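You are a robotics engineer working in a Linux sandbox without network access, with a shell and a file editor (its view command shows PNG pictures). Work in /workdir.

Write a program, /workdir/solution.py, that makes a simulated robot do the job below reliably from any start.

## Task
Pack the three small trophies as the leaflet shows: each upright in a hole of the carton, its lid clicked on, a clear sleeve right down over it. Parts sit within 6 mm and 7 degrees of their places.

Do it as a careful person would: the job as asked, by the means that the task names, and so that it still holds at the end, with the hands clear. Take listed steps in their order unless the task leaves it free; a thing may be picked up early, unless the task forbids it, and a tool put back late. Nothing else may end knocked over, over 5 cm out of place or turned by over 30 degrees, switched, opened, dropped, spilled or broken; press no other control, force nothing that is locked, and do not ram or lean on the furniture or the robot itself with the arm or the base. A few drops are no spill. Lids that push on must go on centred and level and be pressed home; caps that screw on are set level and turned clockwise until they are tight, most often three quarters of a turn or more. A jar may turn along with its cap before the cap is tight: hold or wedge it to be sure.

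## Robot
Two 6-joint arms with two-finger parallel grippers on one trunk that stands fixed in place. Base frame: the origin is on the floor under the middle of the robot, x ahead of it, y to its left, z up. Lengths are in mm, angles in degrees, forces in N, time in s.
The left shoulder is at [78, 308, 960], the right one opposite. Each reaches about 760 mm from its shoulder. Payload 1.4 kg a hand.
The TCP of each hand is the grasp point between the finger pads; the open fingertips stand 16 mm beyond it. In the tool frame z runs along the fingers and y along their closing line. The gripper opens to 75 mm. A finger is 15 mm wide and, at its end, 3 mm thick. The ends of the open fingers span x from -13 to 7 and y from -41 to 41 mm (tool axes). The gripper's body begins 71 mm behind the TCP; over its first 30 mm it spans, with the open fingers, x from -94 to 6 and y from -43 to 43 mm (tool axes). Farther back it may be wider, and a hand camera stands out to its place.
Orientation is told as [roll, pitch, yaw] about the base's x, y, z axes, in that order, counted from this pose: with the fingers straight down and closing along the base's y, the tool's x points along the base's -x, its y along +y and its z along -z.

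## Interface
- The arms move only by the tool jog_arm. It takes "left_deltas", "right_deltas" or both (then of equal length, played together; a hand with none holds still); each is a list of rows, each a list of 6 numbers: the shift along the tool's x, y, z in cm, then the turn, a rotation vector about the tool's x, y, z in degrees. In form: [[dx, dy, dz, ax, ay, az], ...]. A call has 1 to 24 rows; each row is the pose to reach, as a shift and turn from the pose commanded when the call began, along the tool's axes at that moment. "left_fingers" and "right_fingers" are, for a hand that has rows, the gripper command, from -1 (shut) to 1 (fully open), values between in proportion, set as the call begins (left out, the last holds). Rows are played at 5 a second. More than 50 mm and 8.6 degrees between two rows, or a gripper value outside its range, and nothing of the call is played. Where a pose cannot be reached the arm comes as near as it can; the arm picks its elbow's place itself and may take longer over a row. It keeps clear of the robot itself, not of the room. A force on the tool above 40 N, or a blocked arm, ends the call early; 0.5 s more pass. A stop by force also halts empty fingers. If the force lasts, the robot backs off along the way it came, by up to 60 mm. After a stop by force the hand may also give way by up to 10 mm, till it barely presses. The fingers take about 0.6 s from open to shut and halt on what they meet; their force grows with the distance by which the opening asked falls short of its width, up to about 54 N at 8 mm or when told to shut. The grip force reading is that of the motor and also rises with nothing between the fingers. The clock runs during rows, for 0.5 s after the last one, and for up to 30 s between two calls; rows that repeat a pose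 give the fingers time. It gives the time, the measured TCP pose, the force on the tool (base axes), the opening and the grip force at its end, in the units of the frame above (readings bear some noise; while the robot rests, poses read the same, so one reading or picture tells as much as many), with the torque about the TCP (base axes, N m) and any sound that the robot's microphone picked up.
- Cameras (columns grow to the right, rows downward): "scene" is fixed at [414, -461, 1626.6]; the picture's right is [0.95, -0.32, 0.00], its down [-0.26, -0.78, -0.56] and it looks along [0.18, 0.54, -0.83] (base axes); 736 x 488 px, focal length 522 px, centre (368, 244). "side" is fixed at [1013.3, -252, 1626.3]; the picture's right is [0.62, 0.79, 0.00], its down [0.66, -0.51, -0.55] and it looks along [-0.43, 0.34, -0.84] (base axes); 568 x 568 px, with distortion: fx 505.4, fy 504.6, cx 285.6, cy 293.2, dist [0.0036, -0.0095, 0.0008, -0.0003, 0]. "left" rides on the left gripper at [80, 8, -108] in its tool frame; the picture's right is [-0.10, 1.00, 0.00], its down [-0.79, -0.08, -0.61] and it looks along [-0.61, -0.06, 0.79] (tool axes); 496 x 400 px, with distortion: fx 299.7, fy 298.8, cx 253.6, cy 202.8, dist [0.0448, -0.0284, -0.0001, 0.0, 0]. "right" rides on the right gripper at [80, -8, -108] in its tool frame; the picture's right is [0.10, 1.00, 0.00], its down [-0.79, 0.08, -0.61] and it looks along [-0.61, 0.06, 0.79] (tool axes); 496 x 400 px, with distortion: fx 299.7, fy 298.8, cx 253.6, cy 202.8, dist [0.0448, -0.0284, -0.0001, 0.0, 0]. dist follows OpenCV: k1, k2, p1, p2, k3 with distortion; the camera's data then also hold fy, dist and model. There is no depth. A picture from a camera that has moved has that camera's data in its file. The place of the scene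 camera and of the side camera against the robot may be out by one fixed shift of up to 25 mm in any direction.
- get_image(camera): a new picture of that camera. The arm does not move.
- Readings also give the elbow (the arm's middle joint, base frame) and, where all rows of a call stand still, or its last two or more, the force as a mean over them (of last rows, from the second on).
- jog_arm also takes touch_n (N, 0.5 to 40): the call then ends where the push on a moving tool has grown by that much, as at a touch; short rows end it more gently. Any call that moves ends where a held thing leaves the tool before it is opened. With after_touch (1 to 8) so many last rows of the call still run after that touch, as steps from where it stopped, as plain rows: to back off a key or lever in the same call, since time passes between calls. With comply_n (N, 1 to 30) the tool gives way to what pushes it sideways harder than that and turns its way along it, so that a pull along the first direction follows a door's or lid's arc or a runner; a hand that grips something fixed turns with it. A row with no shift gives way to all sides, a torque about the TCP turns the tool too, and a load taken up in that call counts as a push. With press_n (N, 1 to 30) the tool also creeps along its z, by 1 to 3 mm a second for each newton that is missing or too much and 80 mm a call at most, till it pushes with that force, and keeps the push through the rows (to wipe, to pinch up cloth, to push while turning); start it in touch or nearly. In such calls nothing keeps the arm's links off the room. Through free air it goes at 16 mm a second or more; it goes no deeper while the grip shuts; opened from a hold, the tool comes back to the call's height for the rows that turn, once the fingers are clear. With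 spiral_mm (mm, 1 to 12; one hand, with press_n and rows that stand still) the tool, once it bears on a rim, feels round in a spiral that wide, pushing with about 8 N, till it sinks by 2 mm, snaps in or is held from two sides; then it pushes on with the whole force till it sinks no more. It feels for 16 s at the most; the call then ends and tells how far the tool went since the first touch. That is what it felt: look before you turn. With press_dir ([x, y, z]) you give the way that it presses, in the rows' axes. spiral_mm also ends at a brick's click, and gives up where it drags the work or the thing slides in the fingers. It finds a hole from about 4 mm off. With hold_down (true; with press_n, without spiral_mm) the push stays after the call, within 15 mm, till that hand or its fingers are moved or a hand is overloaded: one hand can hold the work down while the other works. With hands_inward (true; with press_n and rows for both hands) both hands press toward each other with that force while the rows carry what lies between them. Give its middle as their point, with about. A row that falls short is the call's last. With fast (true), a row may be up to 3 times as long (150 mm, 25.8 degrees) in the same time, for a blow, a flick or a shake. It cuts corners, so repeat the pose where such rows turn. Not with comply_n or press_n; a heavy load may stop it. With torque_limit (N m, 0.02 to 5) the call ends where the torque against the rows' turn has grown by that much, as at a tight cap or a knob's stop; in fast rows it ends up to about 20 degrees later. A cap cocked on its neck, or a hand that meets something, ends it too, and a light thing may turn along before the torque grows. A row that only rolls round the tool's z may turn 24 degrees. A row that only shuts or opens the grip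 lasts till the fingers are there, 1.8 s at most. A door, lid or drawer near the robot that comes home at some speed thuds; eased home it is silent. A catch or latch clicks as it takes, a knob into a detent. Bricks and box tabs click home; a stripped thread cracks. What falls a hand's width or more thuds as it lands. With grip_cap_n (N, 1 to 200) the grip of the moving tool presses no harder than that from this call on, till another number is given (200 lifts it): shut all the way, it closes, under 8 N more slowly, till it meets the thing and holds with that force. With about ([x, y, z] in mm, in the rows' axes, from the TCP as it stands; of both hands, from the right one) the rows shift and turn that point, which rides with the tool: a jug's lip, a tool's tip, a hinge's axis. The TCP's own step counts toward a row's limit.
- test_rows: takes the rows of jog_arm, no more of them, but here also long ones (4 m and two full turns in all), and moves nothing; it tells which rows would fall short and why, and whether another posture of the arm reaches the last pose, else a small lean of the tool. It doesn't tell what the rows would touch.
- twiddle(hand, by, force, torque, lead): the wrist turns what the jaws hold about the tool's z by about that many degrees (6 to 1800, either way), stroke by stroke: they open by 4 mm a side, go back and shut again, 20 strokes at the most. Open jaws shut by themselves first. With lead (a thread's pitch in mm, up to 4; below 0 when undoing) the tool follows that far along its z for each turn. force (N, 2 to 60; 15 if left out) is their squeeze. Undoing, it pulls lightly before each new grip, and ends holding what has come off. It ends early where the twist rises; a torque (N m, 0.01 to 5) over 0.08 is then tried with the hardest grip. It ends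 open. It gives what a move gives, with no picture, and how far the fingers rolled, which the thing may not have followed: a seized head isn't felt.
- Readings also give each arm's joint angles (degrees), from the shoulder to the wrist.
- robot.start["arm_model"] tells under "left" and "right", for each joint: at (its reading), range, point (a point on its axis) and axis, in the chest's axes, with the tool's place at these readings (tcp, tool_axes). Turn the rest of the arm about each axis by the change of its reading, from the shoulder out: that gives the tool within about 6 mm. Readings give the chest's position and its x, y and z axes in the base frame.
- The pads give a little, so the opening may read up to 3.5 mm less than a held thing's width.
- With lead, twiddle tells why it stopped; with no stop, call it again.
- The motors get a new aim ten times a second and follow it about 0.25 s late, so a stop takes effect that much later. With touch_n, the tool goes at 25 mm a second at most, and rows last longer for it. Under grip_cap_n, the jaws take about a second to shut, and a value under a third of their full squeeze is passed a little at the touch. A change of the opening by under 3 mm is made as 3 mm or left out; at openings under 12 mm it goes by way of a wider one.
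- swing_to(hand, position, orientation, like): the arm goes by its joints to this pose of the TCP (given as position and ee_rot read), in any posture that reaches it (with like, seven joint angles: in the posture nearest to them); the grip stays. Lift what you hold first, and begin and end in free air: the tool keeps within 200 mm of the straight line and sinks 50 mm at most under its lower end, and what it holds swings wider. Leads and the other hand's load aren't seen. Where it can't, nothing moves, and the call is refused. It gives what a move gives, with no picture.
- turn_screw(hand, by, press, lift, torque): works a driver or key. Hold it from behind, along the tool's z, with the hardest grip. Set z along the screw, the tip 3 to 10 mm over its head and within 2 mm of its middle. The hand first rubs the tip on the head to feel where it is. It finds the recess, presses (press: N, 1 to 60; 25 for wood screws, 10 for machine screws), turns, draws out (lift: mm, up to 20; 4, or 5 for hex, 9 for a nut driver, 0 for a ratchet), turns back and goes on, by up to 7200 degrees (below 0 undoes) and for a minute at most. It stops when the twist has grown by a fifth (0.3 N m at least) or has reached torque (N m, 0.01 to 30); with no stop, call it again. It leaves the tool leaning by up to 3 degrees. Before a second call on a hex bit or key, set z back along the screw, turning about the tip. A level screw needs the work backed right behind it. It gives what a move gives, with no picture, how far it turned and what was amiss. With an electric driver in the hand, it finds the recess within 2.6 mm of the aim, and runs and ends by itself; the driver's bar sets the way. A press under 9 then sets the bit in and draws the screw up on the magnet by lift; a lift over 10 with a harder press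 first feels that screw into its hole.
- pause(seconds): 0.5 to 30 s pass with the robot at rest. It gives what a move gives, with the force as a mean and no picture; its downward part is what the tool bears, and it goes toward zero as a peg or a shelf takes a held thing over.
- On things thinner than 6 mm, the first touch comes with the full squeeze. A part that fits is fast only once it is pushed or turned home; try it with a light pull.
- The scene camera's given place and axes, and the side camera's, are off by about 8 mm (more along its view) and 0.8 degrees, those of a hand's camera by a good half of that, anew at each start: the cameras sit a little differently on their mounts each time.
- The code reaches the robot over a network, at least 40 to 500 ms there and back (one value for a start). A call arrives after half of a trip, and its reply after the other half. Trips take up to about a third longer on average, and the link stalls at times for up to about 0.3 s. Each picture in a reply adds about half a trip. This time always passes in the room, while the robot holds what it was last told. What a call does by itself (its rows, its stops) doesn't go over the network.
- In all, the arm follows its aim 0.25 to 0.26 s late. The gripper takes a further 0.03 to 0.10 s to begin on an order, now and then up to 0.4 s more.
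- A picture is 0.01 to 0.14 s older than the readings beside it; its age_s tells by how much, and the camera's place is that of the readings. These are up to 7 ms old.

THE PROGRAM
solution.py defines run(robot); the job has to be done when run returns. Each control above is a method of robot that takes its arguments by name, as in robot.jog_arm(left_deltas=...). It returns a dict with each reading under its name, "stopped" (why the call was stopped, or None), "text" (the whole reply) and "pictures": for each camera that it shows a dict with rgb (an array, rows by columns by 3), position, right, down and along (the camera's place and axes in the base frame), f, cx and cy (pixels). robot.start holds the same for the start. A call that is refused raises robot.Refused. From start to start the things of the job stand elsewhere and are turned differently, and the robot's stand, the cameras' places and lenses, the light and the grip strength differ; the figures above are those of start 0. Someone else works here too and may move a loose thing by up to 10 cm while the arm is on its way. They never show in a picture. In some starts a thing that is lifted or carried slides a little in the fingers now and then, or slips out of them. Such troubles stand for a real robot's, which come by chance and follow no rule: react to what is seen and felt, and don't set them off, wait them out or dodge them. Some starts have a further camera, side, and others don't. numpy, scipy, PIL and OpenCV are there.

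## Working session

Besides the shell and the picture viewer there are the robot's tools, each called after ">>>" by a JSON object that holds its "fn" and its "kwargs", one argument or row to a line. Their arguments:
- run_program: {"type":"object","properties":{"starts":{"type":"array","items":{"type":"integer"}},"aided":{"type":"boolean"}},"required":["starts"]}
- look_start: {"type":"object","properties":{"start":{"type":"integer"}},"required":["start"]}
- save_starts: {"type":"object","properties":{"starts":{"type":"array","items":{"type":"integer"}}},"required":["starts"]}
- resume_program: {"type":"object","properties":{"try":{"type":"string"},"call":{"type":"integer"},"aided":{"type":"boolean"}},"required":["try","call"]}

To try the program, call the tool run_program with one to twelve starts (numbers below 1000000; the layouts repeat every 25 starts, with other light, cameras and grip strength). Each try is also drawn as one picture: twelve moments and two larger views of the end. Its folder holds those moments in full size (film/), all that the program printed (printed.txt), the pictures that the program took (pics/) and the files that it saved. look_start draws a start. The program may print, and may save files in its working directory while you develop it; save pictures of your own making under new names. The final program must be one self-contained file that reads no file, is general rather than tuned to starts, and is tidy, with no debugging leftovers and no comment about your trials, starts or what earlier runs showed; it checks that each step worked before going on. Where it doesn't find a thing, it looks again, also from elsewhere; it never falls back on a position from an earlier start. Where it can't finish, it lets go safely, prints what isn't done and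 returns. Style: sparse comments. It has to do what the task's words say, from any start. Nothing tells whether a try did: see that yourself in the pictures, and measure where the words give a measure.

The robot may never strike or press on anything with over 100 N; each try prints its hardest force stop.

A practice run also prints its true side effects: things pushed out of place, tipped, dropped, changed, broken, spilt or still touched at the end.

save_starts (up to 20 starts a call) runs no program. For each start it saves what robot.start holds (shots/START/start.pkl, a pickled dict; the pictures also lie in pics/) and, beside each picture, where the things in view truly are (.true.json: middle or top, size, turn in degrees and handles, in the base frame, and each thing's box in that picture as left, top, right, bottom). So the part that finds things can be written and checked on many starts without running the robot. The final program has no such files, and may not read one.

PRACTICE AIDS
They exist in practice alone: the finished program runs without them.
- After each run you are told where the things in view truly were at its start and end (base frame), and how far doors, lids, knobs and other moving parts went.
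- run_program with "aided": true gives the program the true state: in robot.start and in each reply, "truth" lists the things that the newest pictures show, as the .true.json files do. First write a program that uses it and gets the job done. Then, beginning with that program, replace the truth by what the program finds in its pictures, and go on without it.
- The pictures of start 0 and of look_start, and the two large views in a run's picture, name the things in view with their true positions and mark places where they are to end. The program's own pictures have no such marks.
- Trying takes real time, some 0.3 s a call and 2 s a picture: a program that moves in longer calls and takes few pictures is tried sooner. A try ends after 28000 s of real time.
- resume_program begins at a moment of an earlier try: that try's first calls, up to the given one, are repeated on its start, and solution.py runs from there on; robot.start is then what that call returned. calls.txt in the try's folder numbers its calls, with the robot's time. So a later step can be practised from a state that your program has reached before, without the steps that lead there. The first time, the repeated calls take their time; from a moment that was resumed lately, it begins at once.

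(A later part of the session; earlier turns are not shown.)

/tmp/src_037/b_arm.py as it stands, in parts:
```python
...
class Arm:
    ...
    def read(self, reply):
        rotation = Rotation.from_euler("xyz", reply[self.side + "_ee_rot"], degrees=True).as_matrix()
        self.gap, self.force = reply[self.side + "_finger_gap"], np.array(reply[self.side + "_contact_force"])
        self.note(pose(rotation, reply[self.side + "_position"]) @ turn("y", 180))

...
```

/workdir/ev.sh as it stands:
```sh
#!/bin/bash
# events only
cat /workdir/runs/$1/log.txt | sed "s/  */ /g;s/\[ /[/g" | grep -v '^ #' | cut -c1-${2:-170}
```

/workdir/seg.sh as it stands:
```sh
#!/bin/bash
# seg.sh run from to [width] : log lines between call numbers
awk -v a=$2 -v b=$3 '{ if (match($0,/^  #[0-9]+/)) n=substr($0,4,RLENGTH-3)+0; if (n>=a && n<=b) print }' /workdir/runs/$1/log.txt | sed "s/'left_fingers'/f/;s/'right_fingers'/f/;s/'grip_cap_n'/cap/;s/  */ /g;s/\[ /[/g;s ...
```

View /workdir/runs/037_start52/film.png

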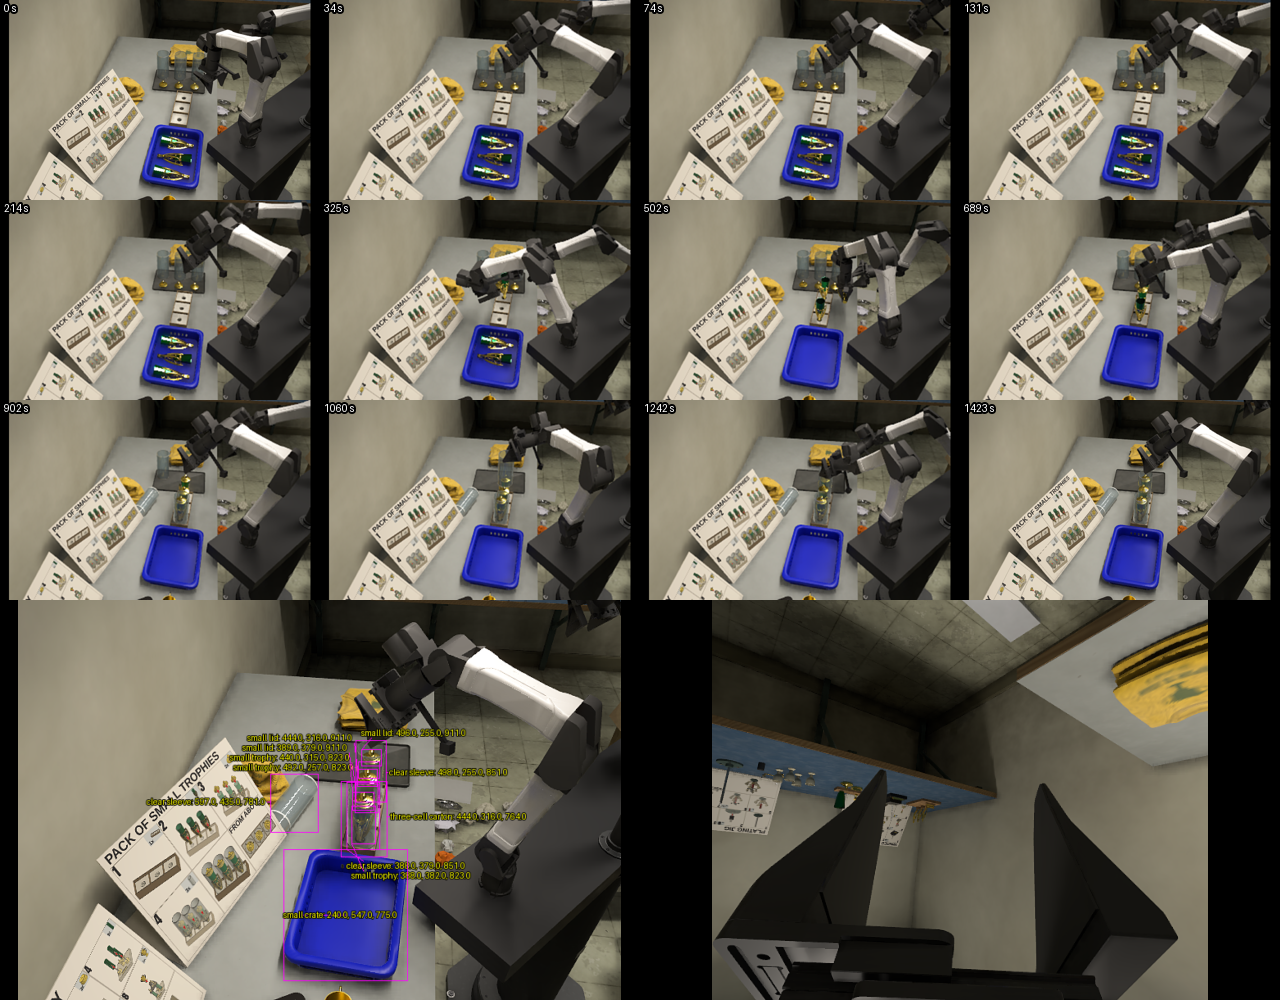

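```bash
cd /workdir; ./ev.sh 037_start52 150 | grep -v '^ \(crate\|carton\|trophy\|lid\|cal\)' | awk '/advance sleeve/{f=1} f' | head -60
```

```text
== advance sleeve #450 t=None
== grasp left sleeve [593.7 60.9 746.1] ax[0. 0. 1.] m0.33 n657 e4.7 h151 tilt 45 q [24.5 42.04 74.87 18.23 91.86 2.03]
 track#455 sleeve [591.3 62. 746.6] ax[0.01 0. 1. ] m0.48 n137 e3.9 moved [-2.3 1.1 0.5] 0.2deg 0.1s
== advance sleeve #463 t=780.3
== set_in left cell 0 q [-14.28 -11.18 138.6 7.64 88.8 -0.46]
 track#469 sleeve [397.1 382.8 940.6] ax[0.02 0. 1. ] m0.51 n113 e3.8 moved [2.1 1.6 -0.7] 0.4deg 0.5s
 track#469 carton [444.6 316.9 743.6] ax[0. 0. 1.] m0.62 n218 e5.9 moved [-0.6 -0.3 0.9] 0.4deg 0.5s
 track#469 lid0 [393. 380.1 891.5] ax[0.02 0.01 1. ] m0.54 n191 e5.3 moved [-0.3 0.5 0.8] 0.1deg 0.5s
 track#475 sleeve [392.2 378.9 864.2] ax[0.02 0.01 1. ] m0.53 n164 e4.9 moved [0.3 -0.7 -0.1] 0.2deg 0.4s
 track#475 carton [444.4 316.1 743.9] ax[0. 0. 1.] m0.61 n217 e5.8 moved [-0.2 -0.7 0.3] 0.1deg 0.4s
 creep (98, 80) True [-1.8 0.4 78.1] #485
 track#490 sleeve [389.5 376.5 785.1] ax[0.02 0.01 1. ] m0.53 n204 e5.5 moved [-0.5 -1.4 0.2] 0.5deg 0.4s
 track#490 carton [443.9 316.2 744.2] ax[0. -0. 1.] m0.59 n214 e5.4 moved [-0.6 0. 0.4] 0.2deg 0.4s
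 creep (18, 3) True [0.8 0.1 2.9] #502
 track#509 sleeve0 [390.6 378. 768.2] ax[0.01 0. 1. ] m0.48 n246 e5.2 moved [-1.6 -0.4 -1.5] 0.3deg 0.4s
 track#509 carton [443.5 315.9 744.1] ax[0. -0. 1.] m0.61 n201 e5.5 moved [-0.4 -0.3 -0.1] 0.1deg 0.4s
 seated? sleeve 0 [-0.7 -0.7 -1.4] 0.3 True
== advance sleeve #509 t=None
== grasp left sleeve [668.1 131.6 745.8] ax[0. -0. 1.] m0.28 n785 e3.7 h151 tilt 50 q [15.83 50.2 63.56 16.37 91.6 1.31]
 track#514 sleeve [665.4 133. 745.4] ax[0. 0. 1.] m0.44 n126 e3.2 moved [-2.7 1.4 -0.3] 0.2deg 0.2s
== advance sleeve #522 t=849.8
== set_in left cell 1 q [-15.39 6.32 121.48 20.08 50.23 -45.51]
Trying again: a sleeve slipped from the left hand.
== survey (False,) {}
 seated? sleeve 0 [0.4 -2.5 0.4] 0.0 True
 seated? sleeve 1 [-22.5 18.1 -21.7] 0.0 False
 sleeve [738.8 200.6 745.4] ax[0.01 0. 1. ] m0.53 n680 e9.8
 sleeve0 [390.1 376.2 768.8] ax[0. -0. 1.] m0.55 n408 e8.0
 sleeve [443.1 344.7 746.6] ax[-0. 0. 1.] m0.21 n388 e1.2
== advance sleeve #548 t=912.7
Trying again: no sleeve can be reached.
== survey (True,) {}
 seated? sleeve 0 [-0.5 -1.1 -0.1] 0.1 True
 sleeve [740.2 201.3 744.9] ax[0.01 0. 1. ] m0.54 n742 e10.6
 sleeve0 [390.4 376.8 768.8] ax[0. -0. 1.] m0.46 n450 e6.5
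 sleeve [443.1 344.7 746.6] ax[-0. 0. 1.] m0.21 n388 e1.2
== advance sleeve #572 t=967.8
Trying again: no sleeve can be reached.
== survey (True,) {}
 seated? sleeve 0 [-0.1 -2. 0.3] 0.1 True
 sleeve [739.9 201.7 745. ] ax[0.01 0. 1. ] m0.54 n612 e9.6
 sleeve [630.7 360.2 779.1] ax[-0.42 0.91 -0. ] m0.51 n561 e8.5
 sleeve0 [389.8 376.9 768.1] ax[0. -0. 1.] m0.49 n408 e6.9
== advance sleeve #596 t=1024.7
== grasp left sleeve [739.9 201.7 745. ] ax[0.01 0. 1. ] m0.54 n612 e9.6 h150 tilt 65 q [12.59 59.77 56.06 1.63 110.51 10.39]
 track#600 sleeve [741.4 205.3 748. ] ax[0.01 0. 1. ] m0.47 n133 e3.7 moved [1.6 3.7 3. ] 0.0deg 0.1s
== advance sleeve #608 t=1056.0
== set_in left cell 1 q [13.97 0.65 140.24 -13.75 135.34 28.28]
 track#614 sleeve [443.2 314.6 940.9] ax[0. 0.01 1. ] m0.53 n145 e4.5 moved [1.8 -1.5 -3.5] 0.8deg 0.5s
 track#614 carton [444.3 316.2 743.4] ax[-0. -0. 1.] m0.59 n168 e4.8 moved [1. 0.3 0.9] 0.2deg 0.5s
 track#614 lid1 [433.2 324.8 890.5] ax[-0. 0.01 1. ] m0.46 n178 e4.1 moved [-12.6 10.2 -0.1] 0.7deg 0.5s
 track#619 sleeve [434.4 320.2 945.8] ax[0.01 0. 1. ] m0.56 n140 e4.9 moved [-1.2 -1. -0.2] 0.4deg 0.5s
 track#619 carton [443.4 316. 743.7] ax[-0. -0. 1.] m0.57 n169 e4.6 moved [-0.9 -0.2 0.3] 0.1deg 0.5s
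 track#619 lid1 [432.2 324.5 890.4] ax[-0.01 0.01 1. ] m0.47 n177 e4.2 moved [-1. -0.3 -0.1] 0.5deg 0.5s
 track#626 sleeve [432.6 321.2 866.8] ax[0. -0. 1.] m0.50 n175 e4.6 moved [-0.9 -0.9 -0.1] 0.2deg 0.4s
 track#626 carton [443. 317.3 743.8] ax[-0. -0.01 1. ] m0.59 n168 e4.7 moved [-0.4 1.2 0.1] 0.1deg 0.4s
 creep (98, 80) False [4.3 0.5 89.3] #637
 track#644 sleeve [434.3 323.5 865.9] ax[-0. -0.01 1. ] m0.48 n237 e5.1 moved [0.6 0.3 0.1] 0.3deg 0.5s
 track#644 carton [443.3 316.7 744. ] ax[-0. -0.01 1. ] m0.54 n278 e5.4 moved [0.3 -0.6 0.2] 0.1deg 0.5s
 creep (98, 80) False [5.1 0.9 88.7] #655
```

```bash
cd /workdir; n=$(grep -m1 'advance sleeve' runs/037_start52/log.txt | sed 's/.*#\([0-9]*\).*/\1/'); ./seg.sh 037_start52 $n $((n+24)) 220; ./seg.sh 037_start52 84 92 250
```

```text
 track#450 lid0 [393.2 379.6 890.7] ax[0.02 0.01 1. ] m0.43 n264 e4.4 moved [-1.5 -0.1 -1. ] 0.6deg
 track#450 trophy0 [390.6 377.8 744.7] ax[0.01 0.01 1. ] m0.59 n94 e4.2 moved [0.1 0.5 -2. ] 1.3deg
 seated? lid 0 [0.2 1.5 1. ] 0.7 True
== advance sleeve #450None
 #451 r 19 p [361.3 -362.8 1098.5] F [1.7 1.4 -0.6] gap 74.7 0.1 
== grasp left sleeve [593.7 60.9 746.1] ax[0. 0. 1.] m0.33 n657 e4.7 h151 tilt 45 q [24.5 42.04 74.87 18.23 91.86 2.03]
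 #452 l 11 {f: 1.0} p [533.7 86.6 930.4] F [-0.6 0.6 0.9] gap 75.0 0.0 
 #454 l 5 {f: 1.0} p [562.7 76.7 927.9] F [-3.3 1.5 -0.5] gap 75.0 0.1 
 track#455 sleeve [591.3 62. 746.6] ax[0.01 0. 1. ] m0.48 n137 e3.9 moved [-2.3 1.1 0.5] 0.2deg
 #456 l 3 p [576.5 71.2 910.2] F [-5.1 1.7 1.1] gap 75.0 0.0 
 #457 l 1 p [579.0 69.7 912.9] F [9.6 -4.4 1.2] gap 75.0 0.0 
 #458 l 1 p [578.3 73.5 910.7] F [1.3 -1.1 -0.3] gap 75.0 0.0 
 # settle 2 [-1. -1.5 -2.9] -> [0.8 0.8 -2.6]
 #459 l 4 p [593.2 64.1 891.3] F [-3.4 1.4 0.2] gap 75.0 0.1 
 #460 l 1 p [593.9 63.0 894.0] F [4.0 -1.1 0.8] gap 75.0 0.0 
 #461 l 1 p [593.3 63.8 894.2] F [2.7 -1.3 -1.5] gap 75.0 0.1 
 # settle 2 [0.3 0.5 -4.4] -> [0.1 -0.5 -1.8]
 #462 l 1 {cap: 16 f: -1.0} p [592.0 64.3 894.0] F [0.1 -1.1 0.7] gap 72.3 15.0 
 #463 l 5 p [591.5 65.1 927.9] F [-2.0 -0.2 -0.9] gap 72.3 15.5 
== advance sleeve #463
== set_in left cell 0 q [-14.28 -11.18 138.6 7.64 88.8 -0.46]
 #464 l 20 p [393.6 379.8 1085.3] F [4.4 1.7 3.3] gap 72.3 15.0 
 #465 r 17 {f: 1.0} p [429.0 146.0 903.6] F [-11.9 -8.1 0.9] gap 74.7 0.0 
 #467 r 4 {f: 1.0} p [382.3 221.5 848.2] F [7.8 5.6 -1.1] gap 74.7 0.1 
 track#469 sleeve [397.1 382.8 940.6] ax[0.02 0. 1. ] m0.51 n113 e3.8 moved [2.1 1.6 -0.7] 0.4deg
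 track#469 carton [444.6 316.9 743.6] ax[0. 0. 1.] m0.62 n218 e5.9 moved [-0.6 -0.3 0.9] 0.4deg
 track#469 lid0 [393. 380.1 891.5] ax[0.02 0.01 1. ] m0.54 n191 e5.3 moved [-0.3 0.5 0.8] 0.1deg
 #470 l 1 p [388.3 377.0 1089.5] F [1.1 0.5 1.3] gap 72.3 14.2 
 # settle 1 [4.1 2.9 -6.1] -> [-0.5 1.1 -2. ]
 #471 l 8 p [389.3 376.1 1009.0] F [4.0 2.3 2.0] gap 72.3 14.7 
 #473 r 4 {f: 1.0} p [432.0 145.5 905.9] F [-1.5 -0.3 -0.7] gap 74.7 0.0 
 #85 l 3 {f: 0.64} p [199.1 505.1 829.9] F [-2.7 -2.2 0.5] gap 62.1 0.2 
 track#86 trophy [297.1 595.4 761.4] ax[-0.76 -0.64 0.09] m0.62 n191 e6.3 moved [0.3 0.4 -0.5] 0.3deg
 #87 l 5 p [180.3 491.6 823.7] F [1.1 0.1 0.3] gap 62.1 0.0 
 #88 l 4 p [186.0 495.2 797.4] F [-0.6 -0.1 1.0] gap 62.1 0.1 
 #89 l 3 p [189.0 499.1 776.9] F [1.0 1.3 -1.1] gap 62.1 0.1 {'left hand out of reach approached as far as the arm can': "row 3 (row 3: the arm would meet the robot's body; short by 3.0 mm and 0.0 degrees)"}
Trying again: the left arm was held up (out of reach).
== survey (False,) {}
 #90 l 13 p [361.1 358.8 1097.0] F [0.0 0.7 -2.2] gap 62.1 0.0 
 #91 l 10 {f: 1.0} p [170.0 499.3 919.2] F [-1.7 -3.7 -2.2] gap 75.0 0.0 
```

```bash
cd /workdir; ./seg.sh 037_start52 514 526 300; ./ev.sh 037_start52 150 | grep -v '^ \(crate\|carton\|trophy\|lid\|cal\)' | grep -v 'carton \[' | awk '/#655/{f=1} f' | head -42; grep -h "slipped" runs/*/log.txt | sort | uniq -c; grep -l "left the tool" runs/*/log.txt
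```

```text
 track#514 sleeve [665.4 133. 745.4] ax[0. 0. 1.] m0.44 n126 e3.2 moved [-2.7 1.4 -0.3] 0.2deg
 #515 l 3 p [650.8 137.1 908.8] F [9.2 -2.4 0.5] gap 75.0 0.1 
 #516 l 1 p [647.4 141.0 901.5] F [6.7 -2.3 0.2] gap 75.0 0.1 
 #517 l 1 p [648.4 139.0 912.0] F [-11.1 3.1 -2.3] gap 75.0 0.1 
 # settle 2 [2.4 -3.3 -0.8] -> [0.5 0.5 2.1]
 #518 l 5 p [667.4 132.7 891.7] F [-1.6 0.9 0.9] gap 75.0 0.0 
 #519 l 1 p [667.2 133.6 891.8] F [2.5 -0.8 0.5] gap 75.0 0.2 
 #520 l 1 p [665.5 134.8 889.6] F [5.9 -1.4 0.0] gap 75.0 0.1 
 # settle 2 [1.1 -1.1 -2.1] -> [-1.2 0.1 -4.6]
 #521 l 1 {cap: 16 f: -1.0} p [665.5 134.7 889.2] F [-0.5 0.4 -0.1] gap 71.7 13.5 
 #522 l 5 p [664.2 135.0 924.5] F [-1.3 0.0 -0.9] gap 71.1 14.2 
== advance sleeve #522
== set_in left cell 1 q [-15.39 6.32 121.48 20.08 50.23 -45.51]
 #523 l 16 p [443.2 317.3 1086.7] F [-0.5 -1.3 -1.2] gap 44.7 0.1 stopped in row 16 (left hand): the held thing left the tool; the commanded pose is now the measured one {'heard': 'thud' 'stopped in row 16 (left hand)': 'the held thing left the tool; the commanded pose is now the measured one'}
Trying again: a sleeve slipped from the left hand.
== survey (False,) {}
 #524 l 15 p [357.2 363.0 1099.5] F [-4.5 1.6 -4.6] gap 0.0 7.6 
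 #525 l 9 {f: 1.0} p [208.4 513.8 926.1] F [-3.0 -3.5 -1.5] gap 74.7 0.1 
 creep (98, 80) False [5.1 0.9 88.7] #655
 track#660 sleeve [432.4 325.6 866.5] ax[0.01 -0.03 1. ] m0.50 n174 e4.7 moved [-1.3 3. 0.1] 1.4deg 0.4s
 track#668 sleeve [435.6 320.5 867.4] ax[-0.01 0.01 1. ] m0.50 n181 e4.7 moved [0.7 -2. -0.1] 0.9deg 0.3s
 creep (98, 80) False [4.6 2.3 88.4] #677
 track#682 sleeve [433. 323. 865.2] ax[0.01 -0.01 1. ] m0.50 n175 e4.6 moved [-0. -0.3 0. ] 0.3deg 0.4s
 creep (98, 80) False [5.8 3. 89.3] #694
Trying again: the sleeve does not go home.
== survey (False,) {}
 seated? sleeve 0 [-2.8 -1.2 0.2] 0.1 True
 sleeve [439.3 322.8 941.2] ax[-0.02 -0.02 1. ] m0.50 n175 e4.6
 sleeve [631.6 359.1 778.4] ax[-0.42 0.91 0. ] m0.52 n308 e6.5
 sleeve0 [388.7 378.6 769.1] ax[-0. -0.01 1. ] m0.42 n246 e4.2
== advance sleeve #709 t=1189.6
== set_in left cell 2 q [12.43 5.31 138.6 -28.49 107.33 6.71]
 track#715 sleeve [493.5 253.1 944.9] ax[0.01 -0.01 1. ] m0.57 n123 e4.7 moved [-0.7 0. 0.1] 0.5deg 0.4s
 track#715 lid2 [497.6 255.1 890.5] ax[-0.02 -0.01 1. ] m0.49 n173 e4.3 moved [0.4 4.4 0.5] 0.5deg 0.4s
 track#724 sleeve [496.7 255. 858.7] ax[-0.01 -0.01 1. ] m0.50 n154 e4.3 moved [1.2 -0.1 -6.2] 0.7deg 0.3s
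 track#731 sleeve [498.6 256. 867.7] ax[0. -0. 1.] m0.54 n157 e4.8 moved [-0.3 -0.3 -0.1] 0.2deg 0.3s
 creep (98, 80) True [0.5 -0.8 80.1] #739
 track#744 sleeve [496.1 257.6 784.1] ax[0.01 -0.01 1. ] m0.48 n199 e4.6 moved [1. 1. -2.] 0.2deg 0.3s
 creep (18, 3) True [0.7 -0.5 3.6] #757
 track#764 sleeve2 [497.5 254.2 768.1] ax[0.01 0. 1. ] m0.53 n203 e5.3 moved [1.4 -0.5 -0.7] 0.4deg 0.3s
 seated? sleeve 2 [1. 1.6 -0.2] 0.4 True
== advance sleeve #764 t=None
Trying again: no sleeve can be reached.
== survey (False,) {}
 seated? sleeve 2 [0.5 2.5 0.7] 0.2 True
 seated? sleeve 0 [-3.7 -1.1 -0.2] 0.0 True
 sleeve2 [497.4 254.6 768.5] ax[0.01 -0. 1. ] m0.56 n639 e10.4
 sleeve [631.4 360.7 778.1] ax[-0.42 0.91 -0. ] m0.49 n514 e7.7
 sleeve0 [387.9 379.7 768.9] ax[0.01 -0. 1. ] m0.46 n581 e7.5
== advance sleeve #791 t=1318.4
Trying again: no sleeve can be reached.
== survey (True,) {}
 seated? sleeve 2 [-0. 2.9 0.3] 0.1 True
 seated? sleeve 0 [-3.6 -1.5 -0.7] 0.4 True
 sleeve [631.5 362.1 776.9] ax[-0.44 0.9 0.02] m0.51 n492 e8.1
 sleeve2 [497.1 255.3 768.4] ax[0.01 -0. 1. ] m0.46 n592 e7.6
 sleeve0 [387.5 379.4 768.7] ax[0.01 0. 1. ] m0.49 n457 e7.2
== advance sleeve #815 t=1366.9
Trying again: no sleeve can be reached.
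== survey (True,) {}
      1 Trying again: a sleeve slipped from the left hand.
      2 Trying again: a sleeve slipped from the right hand.
runs/013_start13/log.txt
runs/036_start218/log.txt
runs/037_start52/log.txt
```

```bash
cd /workdir; cat > slv.py <<'EOF'
import glob,re,sys
kind=sys.argv[1]
for f in sorted(sum([glob.glob(f'runs/{r}_*/log.txt') for r in sys.argv[2:]],[])):
    L=open(f).read().split('\n')
    for i,l in enumerate(L):
        m=re.match(r'== grasp (\w+) '+kind+r'.* tilt (-?\d+)',l)
        if not m: continue
        s=m[1][0]; gaps=[]; mv=[]; closed=False; st=''
        for k in L[i+1:]:
            if k.startswith('== grasp') or k.startswith('Trying'): st=k[:40] if k[0]=='T' else ''; break
            g=re.match(r'  #\d+ t=\S+ (\w) .* gap (\S+) (\S+)',k)
            if g and g[1]==s:
                if 'cap' in k: closed=True
                if closed and (not gaps or abs(float(g[2])-gaps[-1][0])>.15): gaps.append((float(g[2]),float(g[3])))
            t=re.match(r'   track#\d+ '+kind+r' .*moved (\[.*\]) (\S+)deg',k)
            if t and closed: mv.append(re.sub(' +',' ',t[1])+t[2])
        print(f.split('/')[1][:3],f.split('start')[1][:3],s,m[2],' '.join(f'{a}' for a,b in gaps[:5]),gaps[0][1] if gaps else '',*mv[:2],st)
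EOF
python3 slv.py sleeve 036 037; grep -B6 -m1 "left the tool" runs/013_start13/log.txt | cut -c1-250
```

```text
036 204 r 50 72.0 75.2 16.2 [-1.6 0.2 -0.3]0.6 [0.5 0.2 0. ]0.1 
036 204 r 60 71.2 75.2 14.3 [-1.1 1.9 0.5]1.0 [0.4 0.8 0.2]0.3 
036 204 r 55 71.2 75.2 14.2 [-0.9 -0.5 -0.3]0.6 [0.3 0.9 0.1]0.4 
036 205 l 50 72.2 74.9 15.5 [ 2.3 -1.8 0.8]0.5 [-0.6 0.4 -0.3]0.8 
036 205 r 40 72.5 72.2 74.9 10.9 [0.7 1.5 0.3]0.3 [-0.1 0.3 -0.3]0.2 
036 205 r 40 72.5 72.2 71.8 74.9 14.9 [ 1.2 1.4 -0.4]0.7 [-1.1 -0.3 -0.1]0.4 
036 209 l 50 72.3 14.4 [0. 0. 0.]0.0 Trying again: the lid is not where it wa
036 209 l 50 72.0 74.9 14.5 [-0.4 -1.7 -0. ]0.6 [-0.4 0.3 0.1]0.3 
036 209 l 60 71.8 71.2 13.4 [ 1.8 -0.6 1.2]0.3 [ 1.9 2.6 -2.9]1.0 Trying again: the sleeve does not go hom
036 211 r 40 72.2 74.9 15.4 [-0.1 0.4 0.3]0.2 [ 0.5 1.4 -0.1]0.2 
036 211 r 45 72.2 74.9 15.0 [-0.1 -0.2 0.3]0.2 [-0.1 0.2 -0.3]0.1 
036 211 r 40 72.5 72.2 74.9 11.6 [-0.4 -1.1 0.9]0.3 [-1. 0.4 -0.1]0.4 
036 213 r 35 72.4 75.1 15.1 [1.8 2.1 0.9]0.3 [ 0.3 -0.5 -0.6]0.8 
036 213 r 45 71.4 75.1 13.2 [-0.4 -1.7 0.1]0.4 [-0.3 0.4 -0.2]0.6 
036 213 r 35 72.4 75.1 15.8 [-1.1 -1.6 0.4]0.4 [0.5 1.1 0.2]0.7 
036 217 r 50 71.4 75.0 13.2 [-1.6 -0.3 -0.4]0.2 [1.5 1.4 0. ]0.2 
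036 217 r 50 72.0 75.0 14.6 [ 0.1 0.3 -0.8]0.1 [-0.6 -0. 0.1]0.7 
036 217 r 65 72.0 75.0 14.0 [-5.1 1.6 1.2]1.0 [-0.6 0.2 -0.1]0.1 
036 218 r 50 72.5 57.4 15.4 Trying again: a sleeve slipped from the 
036 218 r 50 72.1 42.3 14.2 Trying again: a sleeve slipped from the 
036 218 r 45 72.0 75.0 14.6 [1.2 0.3 0.2]0.4 [ 0.3 0.1 -0.1]0.5 
036 218 r 65 72.5 72.0 71.2 75.0 14.8 [-1.7 0.9 0. ]0.7 [ 0.1 -0.3 -0.2]0.2 
036 218 r 55 72.3 72.1 75.0 14.7 [-0.8 -3.1 -0.3]0.3 [-1.2 0.7 -0. ]0.7 
036 219 r 40 72.4 74.9 14.4 [ 1.5 0.8 -0.2]0.3 [ 0.4 -0.3 -0. ]0.2 
036 219 r 45 72.4 74.9 13.8 [ 0.6 -0.2 -0.1]0.6 [ 0.6 0.5 -0.3]0.4 
036 219 r 35 72.4 74.9 9.7 [-0.5 0. -0.5]0.2 [-0.6 -0.6 -0.2]0.4 
037 42/ r 50 71.5 71.3 74.9 14.8 [ 2.2 0. -2.4]1.2 [ 2.2 0.7 -0.5]0.5 
037 42/ r 65 71.5 71.3 74.9 13.9 [-3.8 -1.3 -4.5]1.2 [-0.2 0. -0.2]0.1 
037 42/ r 55 72.0 74.9 14.3 [-0.8 -1.1 0.1]0.5 [-1.1 0.9 -0.3]0.7 
037 52/ l 45 72.3 72.0 75.0 15.0 [ 2.1 1.6 -0.7]0.4 [ 0.3 -0.7 -0.1]0.2 
037 52/ l 50 71.7 71.1 44.7 13.5 Trying again: a sleeve slipped from the 
037 52/ l 65 71.4 14.4 [ 1.8 -1.5 -3.5]0.8 [-1.2 -1. -0.2]0.4 Trying again: the sleeve does not go hom
037 62/ l 80 72.4 75.1 15.7 [ 2. -0.8 -0.1]0.5 [ 0.2 0.5 -0.2]0.2 
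037 62/ l 60 72.4 75.1 10.6 [ 2.8 -1.6 -0.1]0.4 [0.5 1.3 1.3]0.4 
037 62/ r 80 72.2 75.1 15.9 [0.1 0.3 1.1]0.3 [-2.2 -0.7 -0.5]0.9 
037 64/ l 55 72.5 72.0 75.0 14.2 [-4. -0.2 0.7]0.6 [ 0.5 -0.5 0.1]0.5 
037 64/ r 90 71.7 71.4 75.0 13.8 [-1.2 -0.8 1.4]0.4 [ 0.1 0.4 -0.6]0.2 
037 64/ l 80 71.7 74.5 12.6 [4. 1.1 1. ]0.4 [-0.8 -1.3 0. ]0.9 
037 77/ l 45 72.4 75.0 14.4 [2.7 0.6 0.2]0.1 [-0.8 -0.5 0.1]0.6 
037 77/ l 50 71.5 75.0 12.5 [-0.8 0.1 -0.4]0.5 [ 0.4 0.5 -0. ]0.3 
037 77/ l 65 71.3 75.0 15.4 [-2.8 -3.4 -6.3]1.3 [ 0.1 0.9 -0.3]0.5 
037 80/ r 35 71.8 74.7 15.1 [ 1.3 2.2 -0.4]0.3 [-0.5 1.2 0.3]0.8 
037 80/ r 45 72.2 75.1 15.3 [-0.2 2.1 -0.5]0.7 [-0.1 0.3 0.1]0.8 
037 80/ l -55 72.2 75.1 14.9 [-0.3 -1.4 3. ]0.7 [ 0.6 0.4 -2.7]0.4 
037 87/ l 80 72.4 74.9 16.3 [ 3.2 -0.7 -0.7]0.5 [ 0.2 -0.2 0.2]0.2 
037 87/ l 60 72.1 74.9 16.1 [ 0.3 -0.3 0.6]0.0 [-0.2 -0.7 -0.5]0.4 
037 87/ l 65 71.4 74.9 13.1 [-0.9 -1.7 1.7]0.7 [ 0.2 0.2 -0.1]0.1 
037 97/ r 75 72.7 72.5 75.0 11.2 
037 97/ r 65 72.5 75.0 11.9 [ 2.5 -0. -0. ]0.7 [ 0.1 0.1 -2.7]0.5 
037 97/ r 70 72.7 72.5 75.0 11.2 [-1.2 -1.7 -0.4]1.0 [-0.4 0.4 -0.4]0.3 
037 97/ r 75 72.5 71.4 75.0 9.4 [ 4.2 0.6 -0.9]0.1 [-0.5 -0.1 -0.2]0.2 
  #3 t=6.9 l 6  p [434.6, 227.0, 766.7] F [-1.3, -0.2, 0.6] gap 60.2 0.0  
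  err [ 0.27 -0.55  0.18 -0.13  0.24  0.2 ]
  #4 t=8.4 l 1 {'grip_cap_n': 25, 'left_fingers': -1.0} p [436.4, 226.7, 770.4] F [-7.7, 0.1, 2.6] gap 48.6 21.7  
  #5 t=10.8 l 8  p [433.3, 226.4, 834.7] F [0.1, 1.2, -1.8] gap 48.3 21.8  
  #6 pic left
TRUTH [('tr', 432, 394, 767, 168, 85), ('tr', 429, 313, 767, 5, 85), ('tr', 420, 235, 834, 122, 84)]
  #7 t=13.8 l 17  p [438.0, 189.4, 876.2] F [-6.1, 1.7, 0.1] gap 20.5 0.1 stopped in row 6 (left hand): the held thing left the tool; the commanded pose is now the measured one {'stopped in row 6 (left hand)': 'the held thing left the tool; the comma
```

```bash
cd /workdir; grep -H "grip_cap_n" runs/0[0-3]*/log.txt | grep -E "gap (6[5-9]|7[0-3])" | sed 's/runs\///; s/\/log.txt.*grip_cap_n/ /; s/, .*gap / gap /' | awk '{print $1,$3,$5,$6}' | awk '{k=substr($1,1,3)" "$2; a[k]=a[k]" "$3"/"$4} END{for(k in a) print k, substr(a[k],1,100)}' | sort; n=$(grep -m1 'advance sleeve' runs/036_start218/log.txt | sed 's/.*#\([0-9]*\).*/\1/'); ./seg.sh 036_start218 $n $((n+55)) 200 | grep -v '^ \(crate\|carton\|trophy\|lid\|cal\)' | grep -v '^ #[0-9]* l' | grep -B8 -A1 -E "left the tool|cap"; ls runs/036_start218; head -c 1500 runs/036_start218/printed.txt
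```

```text
009 8  70.1/6.8
015 10  72.6/9.8
015 5  73.0/4.8
016 10  72.6/10.3
016 5  73.0/4.3
021 10  72.6/11.7 72.4/10.7 72.6/10.2 72.2/10.6 71.4/12.3 71.9/13.5
026 16  71.8/14.4 72.1/10.6 72.2/14.9 72.2/14.5 72.2/14.4 72.2/15.0 72.1/15.0 72.4/14.2 72.4/14.5 72.4/13.3
026 20  72.4/20.1
027 16  72.4/14.4 72.4/14.3 72.2/14.1 72.3/14.0 72.0/13.6 72.0/13.1 72.2/14.4 72.0/14.6 72.5/15.6 72.2/15.6
027 20  72.4/15.8 72.5/17.2
036 16  72.0/16.2 71.2/14.3 71.2/14.2 72.2/15.5 72.5/10.9 72.5/14.9 72.3/14.4 72.0/14.5 71.8/13.4 72.2/15.4
036 20  72.2/15.9 72.2/16.5 72.4/16.0 72.4/16.3
037 16  71.5/14.8 71.5/13.9 72.0/14.3 72.3/15.0 71.7/13.5 71.4/14.4 72.4/15.7 72.4/10.6 72.2/15.9 72.5/14.2
037 20  72.5/16.7 72.5/16.8
 track#360 sleeve [469.3 -362.1 751.7] ax[0. 0. 1.] m0.42 n184 e3.7 moved [-0.6 -0.2 1.1] 0.2deg
 #361 r 3 p [450.0 -357.0 902.0] F [-2.0 0.2 -0.5] gap 74.8 0.1 
 #362 r 1 p [450.8 -356.9 903.9] F [0.2 -0.5 -1.8] gap 74.8 0.0 
 # settle 1 [-0.3 -0.6 -2.2] -> [0.6 -0.5 -0.3]
 #363 r 4 p [467.8 -359.2 886.4] F [-6.6 -0.1 -0.2] gap 74.8 0.0 
 #364 r 1 p [472.0 -359.9 890.5] F [-7.3 -1.1 -1.6] gap 74.8 0.1 
 #365 r 1 p [468.9 -358.6 886.2] F [-4.2 0.3 -0.3] gap 74.8 0.1 
 # settle 2 [-1.4 -0.5 -1.9] -> [-0.3 0.2 -2.1]
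 #366 r 1 {cap: 16 f: -1.0} p [468.5 -358.8 886.2] F [-0.3 -0.1 -0.3] gap 72.5 15.4 
 #367 r 5 p [469.1 -360.6 925.8] F [1.6 0.8 0.4] gap 57.4 0.0 stopped in row 5 (right hand): the held thing left the tool; the commanded pose is now the measured one {'stopped in row 5 (right hand)': 
Trying again: a sleeve slipped from the right hand.
--
== grasp right sleeve [469.6 -361.9 750.7] ax[-0. 0. 1.] m0.46 n520 e7.1 h151 tilt 50 q [-9.18 4.28 131.44 -5.72 88.16 -1.6 ]
 #393 r 6 {f: 1.0} p [447.1 -357.1 942.1] F [-4.2 0.6 -1.2] gap 75.0 0.0 
 #395 r 8 {f: 1.0} p [431.4 -353.4 920.0] F [3.5 -1.7 0.7] gap 75.0 0.2 
 track#396 sleeve [469.8 -360.4 751.9] ax[0. 0. 1.] m0.43 n187 e3.8 moved [0.2 1.5 1.2] 0.1deg
 #397 r 4 p [449.5 -354.7 904.0] F [-2.3 -1.0 1.4] gap 75.0 0.1 
 #398 r 4 p [468.3 -356.5 887.4] F [-1.8 0.2 -0.4] gap 75.0 0.2 
 #399 r 1 p [470.2 -357.3 888.2] F [-1.6 -0.4 0.8] gap 75.0 0.1 
 # settle 1 [-1.3 0.7 -1.1] -> [0.6 0.5 -0.3]
 #400 r 1 {cap: 16 f: -1.0} p [471.0 -357.7 888.2] F [-1.3 0.1 0.0] gap 72.1 14.2 
 #401 r 5 p [470.7 -359.0 927.3] F [-1.3 1.2 -0.9] gap 42.3 0.1 stopped in row 5 (right hand): the held thing left the tool; the commanded pose is now the measured one {'stopped in row 5 (right hand)'
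Trying again: a sleeve slipped from the right hand.
calls.txt
film
film.png
log.pkl
log.txt
pics
printed.txt
snaps.pkl
solution.py
Trying again: a sleeve slipped from the right hand.
Trying again: a sleeve slipped from the right hand.
All three trophies are packed.
```

```bash
cd /workdir; cat fails.py; sed -n 30,80p ld.py; OMP_NUM_THREADS=1 python3 fails.py "{'037_start52':[619,626,644,682]}"
```

```text
exec(open('ld.py').read())
ims=[]
for run,only in eval(sys.argv[1]).items():
  for sn,J,V,T in tracks(run,only):
    b=[t.frame for t in T]
    for t,p in zip(T,sn['priors']): locate(t,V,p,J.things)
    fit(T,V,sn['priors'],J.things,4)
    for t,f in zip(T,b): print(run,sn['n'],t.kind,round(t.match,2),t.seen,(t.frame-f)[:3,3])
    ims+=[label(overlay(v,T,J.things,1),f'{run} {sn["n"]}') for v in V]
tile(ims,min(4,len(ims)))
        ok=(sample(v.layers()[2],u)>.99)&~hidden(eye,p,[o for o in others if o is not t],*v.other)
        for a in u[ok]: cv2.circle(im,tuple(((a+.5)*z*16-8).astype(int)),16,(0,0,255),-1,cv2.LINE_AA,4); U.append(a)
    if crop and U:
        U=np.array(U); c=(U.max(0)+U.min(0))/2*z; h=(np.ptp(U,axis=0).max()/2+10)*z; k=crop/2/h
        im=cv2.warpAffine(im,np.array([[k,0,crop/2-k*c[0]],[0,k,crop/2-k*c[1]]]),(crop,crop))
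    elif crop: return None
    return im
import os
def survey(run):
    log=loadlog(run); rb=types.SimpleNamespace(start=log[0],last=log[0]); A=[Arm(rb,'left'),Arm(rb,'right')]; V=[]
    for i,r in enumerate(log):
        if 'clock' in r:
            for a in A: a.read(r)
        if 'tag' in r:
            c=list(r['pictures'])[0]; k=c=='right'; v=View(r['pictures'][c],A[k],A[1-k]); v.i=i; V.append(v)
    f=f'/tmp/cal_{run}.pkl'
    if not os.path.exists(f):
        C=Calibration(A)
        for a in A: C.measure_fingers(a,[v for v in V[:12] if v.arm is a])
        for v in V[:22]: C.add(v)
        C.solve([60,30,12,6,3,2,1.5,1.5]); pickle.dump([np.r_[a.offsets,a.mount_error,a.trim_error] for a in A],open(f,'wb'))
    for a,o in zip(A,pickle.load(open(f,'rb'))): a.correct(o)
    W=Space(A); W.rb=rb; W.d=np.zeros(3); return W,V
R18=[f'018_start{s}/' for s in (2,64,22,17,35,0,8,34)]
def loadlog(run): return pickle.load(open(glob.glob(f'/workdir/runs/{run}'+('' if 'start' in run else '*')+'/log.pkl')[0],'rb'))
R18=[r[:-1] for r in R18]
def planmap(views,corner,extent,colour,level,others,cell=1.5):
    size=tuple(int(e/cell) for e in extent); height,width=views[0].rgb.shape[:2]; pixels=vec(np.arange(4,width,8),np.arange(4,height,8)[:,None]); total=0; floor=corner@shift(z=level)
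    for view in views:
        st=np.maximum(-view.rays(pixels)[...,2],0); ground=view.on_plane(pixels[st>.4],floor[2,3]); st[st>.4]*=~hidden(view.frame[:3,3],ground,others,*view.other)
        weight=view.layers()[2]*cv2.resize(np.float32(ramp(st,.4,1)**2),(width,height))
        warp=view.lens@(inv(view.frame)@floor)[:3,[0,1,3]]*[cell,cell,1]
        total+=cv2.warpPerspective(cv2.merge([cv2.blur(view.colour(colour),(3,3))*weight,weight]),warp,size,flags=cv2.INTER_LINEAR|cv2.WARP_INVERSE_MAP)*(view.frame[2,3]>floor[2,3]+30)
    return (total[...,0]/(total[...,1]+.05))[::-1]
def grey(a): return cv2.cvtColor(np.uint8(np.clip(a,0,1)*255),cv2.COLOR_GRAY2BGR)
def sideimg(t,v,H,R,k=8):
    eye=place(inv(t.frame),v.frame[:3,3])[0]; s=unit(np.cross(UP,eye)); h,r=np.meshgrid(np.arange(-8,H+8,1/k),np.arange(-R,R,1/k))
    u=v.project(place(t.frame,r[...,None]*s+h[...,None]*UP)); w=sample(v.layers()[2],u)[...,None]*np.exp(-((h-eye[2])/norm(eye[:2])/.3)**2)[...,None]
    return np.dstack([sample(v.rgb.astype(np.float32),u)[...,::-1]*w,w])
def sideshow(tot,kind,H,R,k=8):
    im=np.uint8(255*np.clip(tot[...,:3]/(tot[...,3:]+1e-6)/255,0,1)**.7)
    for z0,r0,z1,r1,c in SURFACES[kind]:
        for s in (-1,1): cv2.line(im,(int((z0+8)*k),int((R+s*r0)*k)),(int((z1+8)*k),int((R+s*r1)*k)),(0,0,255) if c is not None else (255,255,255),1)
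    for z in range(0,H+1,10): cv2.putText(im,str(z),(int((z+8)*k),14),0,.45,(255,255,255)); cv2.line(im,(int((z+8)*k),0),(int((z+8)*k),30),(255,255,255))
    return im
_L={}
def load(run):
    if run not in _L: _L.clear(); _L[run]=(pickle.load(open(f'/workdir/runs/{run}/log.pkl','rb')),pickle.load(open(f'/workdir/runs/{run}/snaps.pkl','rb')))
    return _L[run]
def restore(run,sn):
    log,S=load(run); J=Job(types.SimpleNamespace(start=log[0])); J.bench=sn['bench']; J.things=[]
037_start52 619 sleeve 0.56 140 [-1.16 -0.97 -0.16]
037_start52 619 carton 0.57 169 [-0.86 -0.16  0.33]
037_start52 619 lid 0.47 177 [-0.95 -0.26 -0.06]
037_start52 626 sleeve 0.5 175 [-0.92 -0.91 -0.07]
037_start52 626 carton 0.59 168 [-0.43  1.25  0.06]
037_start52 644 sleeve 0.48 237 [0.56 0.33 0.06]
037_start52 644 carton 0.54 278 [ 0.31 -0.61  0.21]
037_start52 682 sleeve 0.5 175 [-0.02 -0.32  0.03]
037_start52 682 carton 0.52 174 [ 0.33  0.44 -0.17]
```

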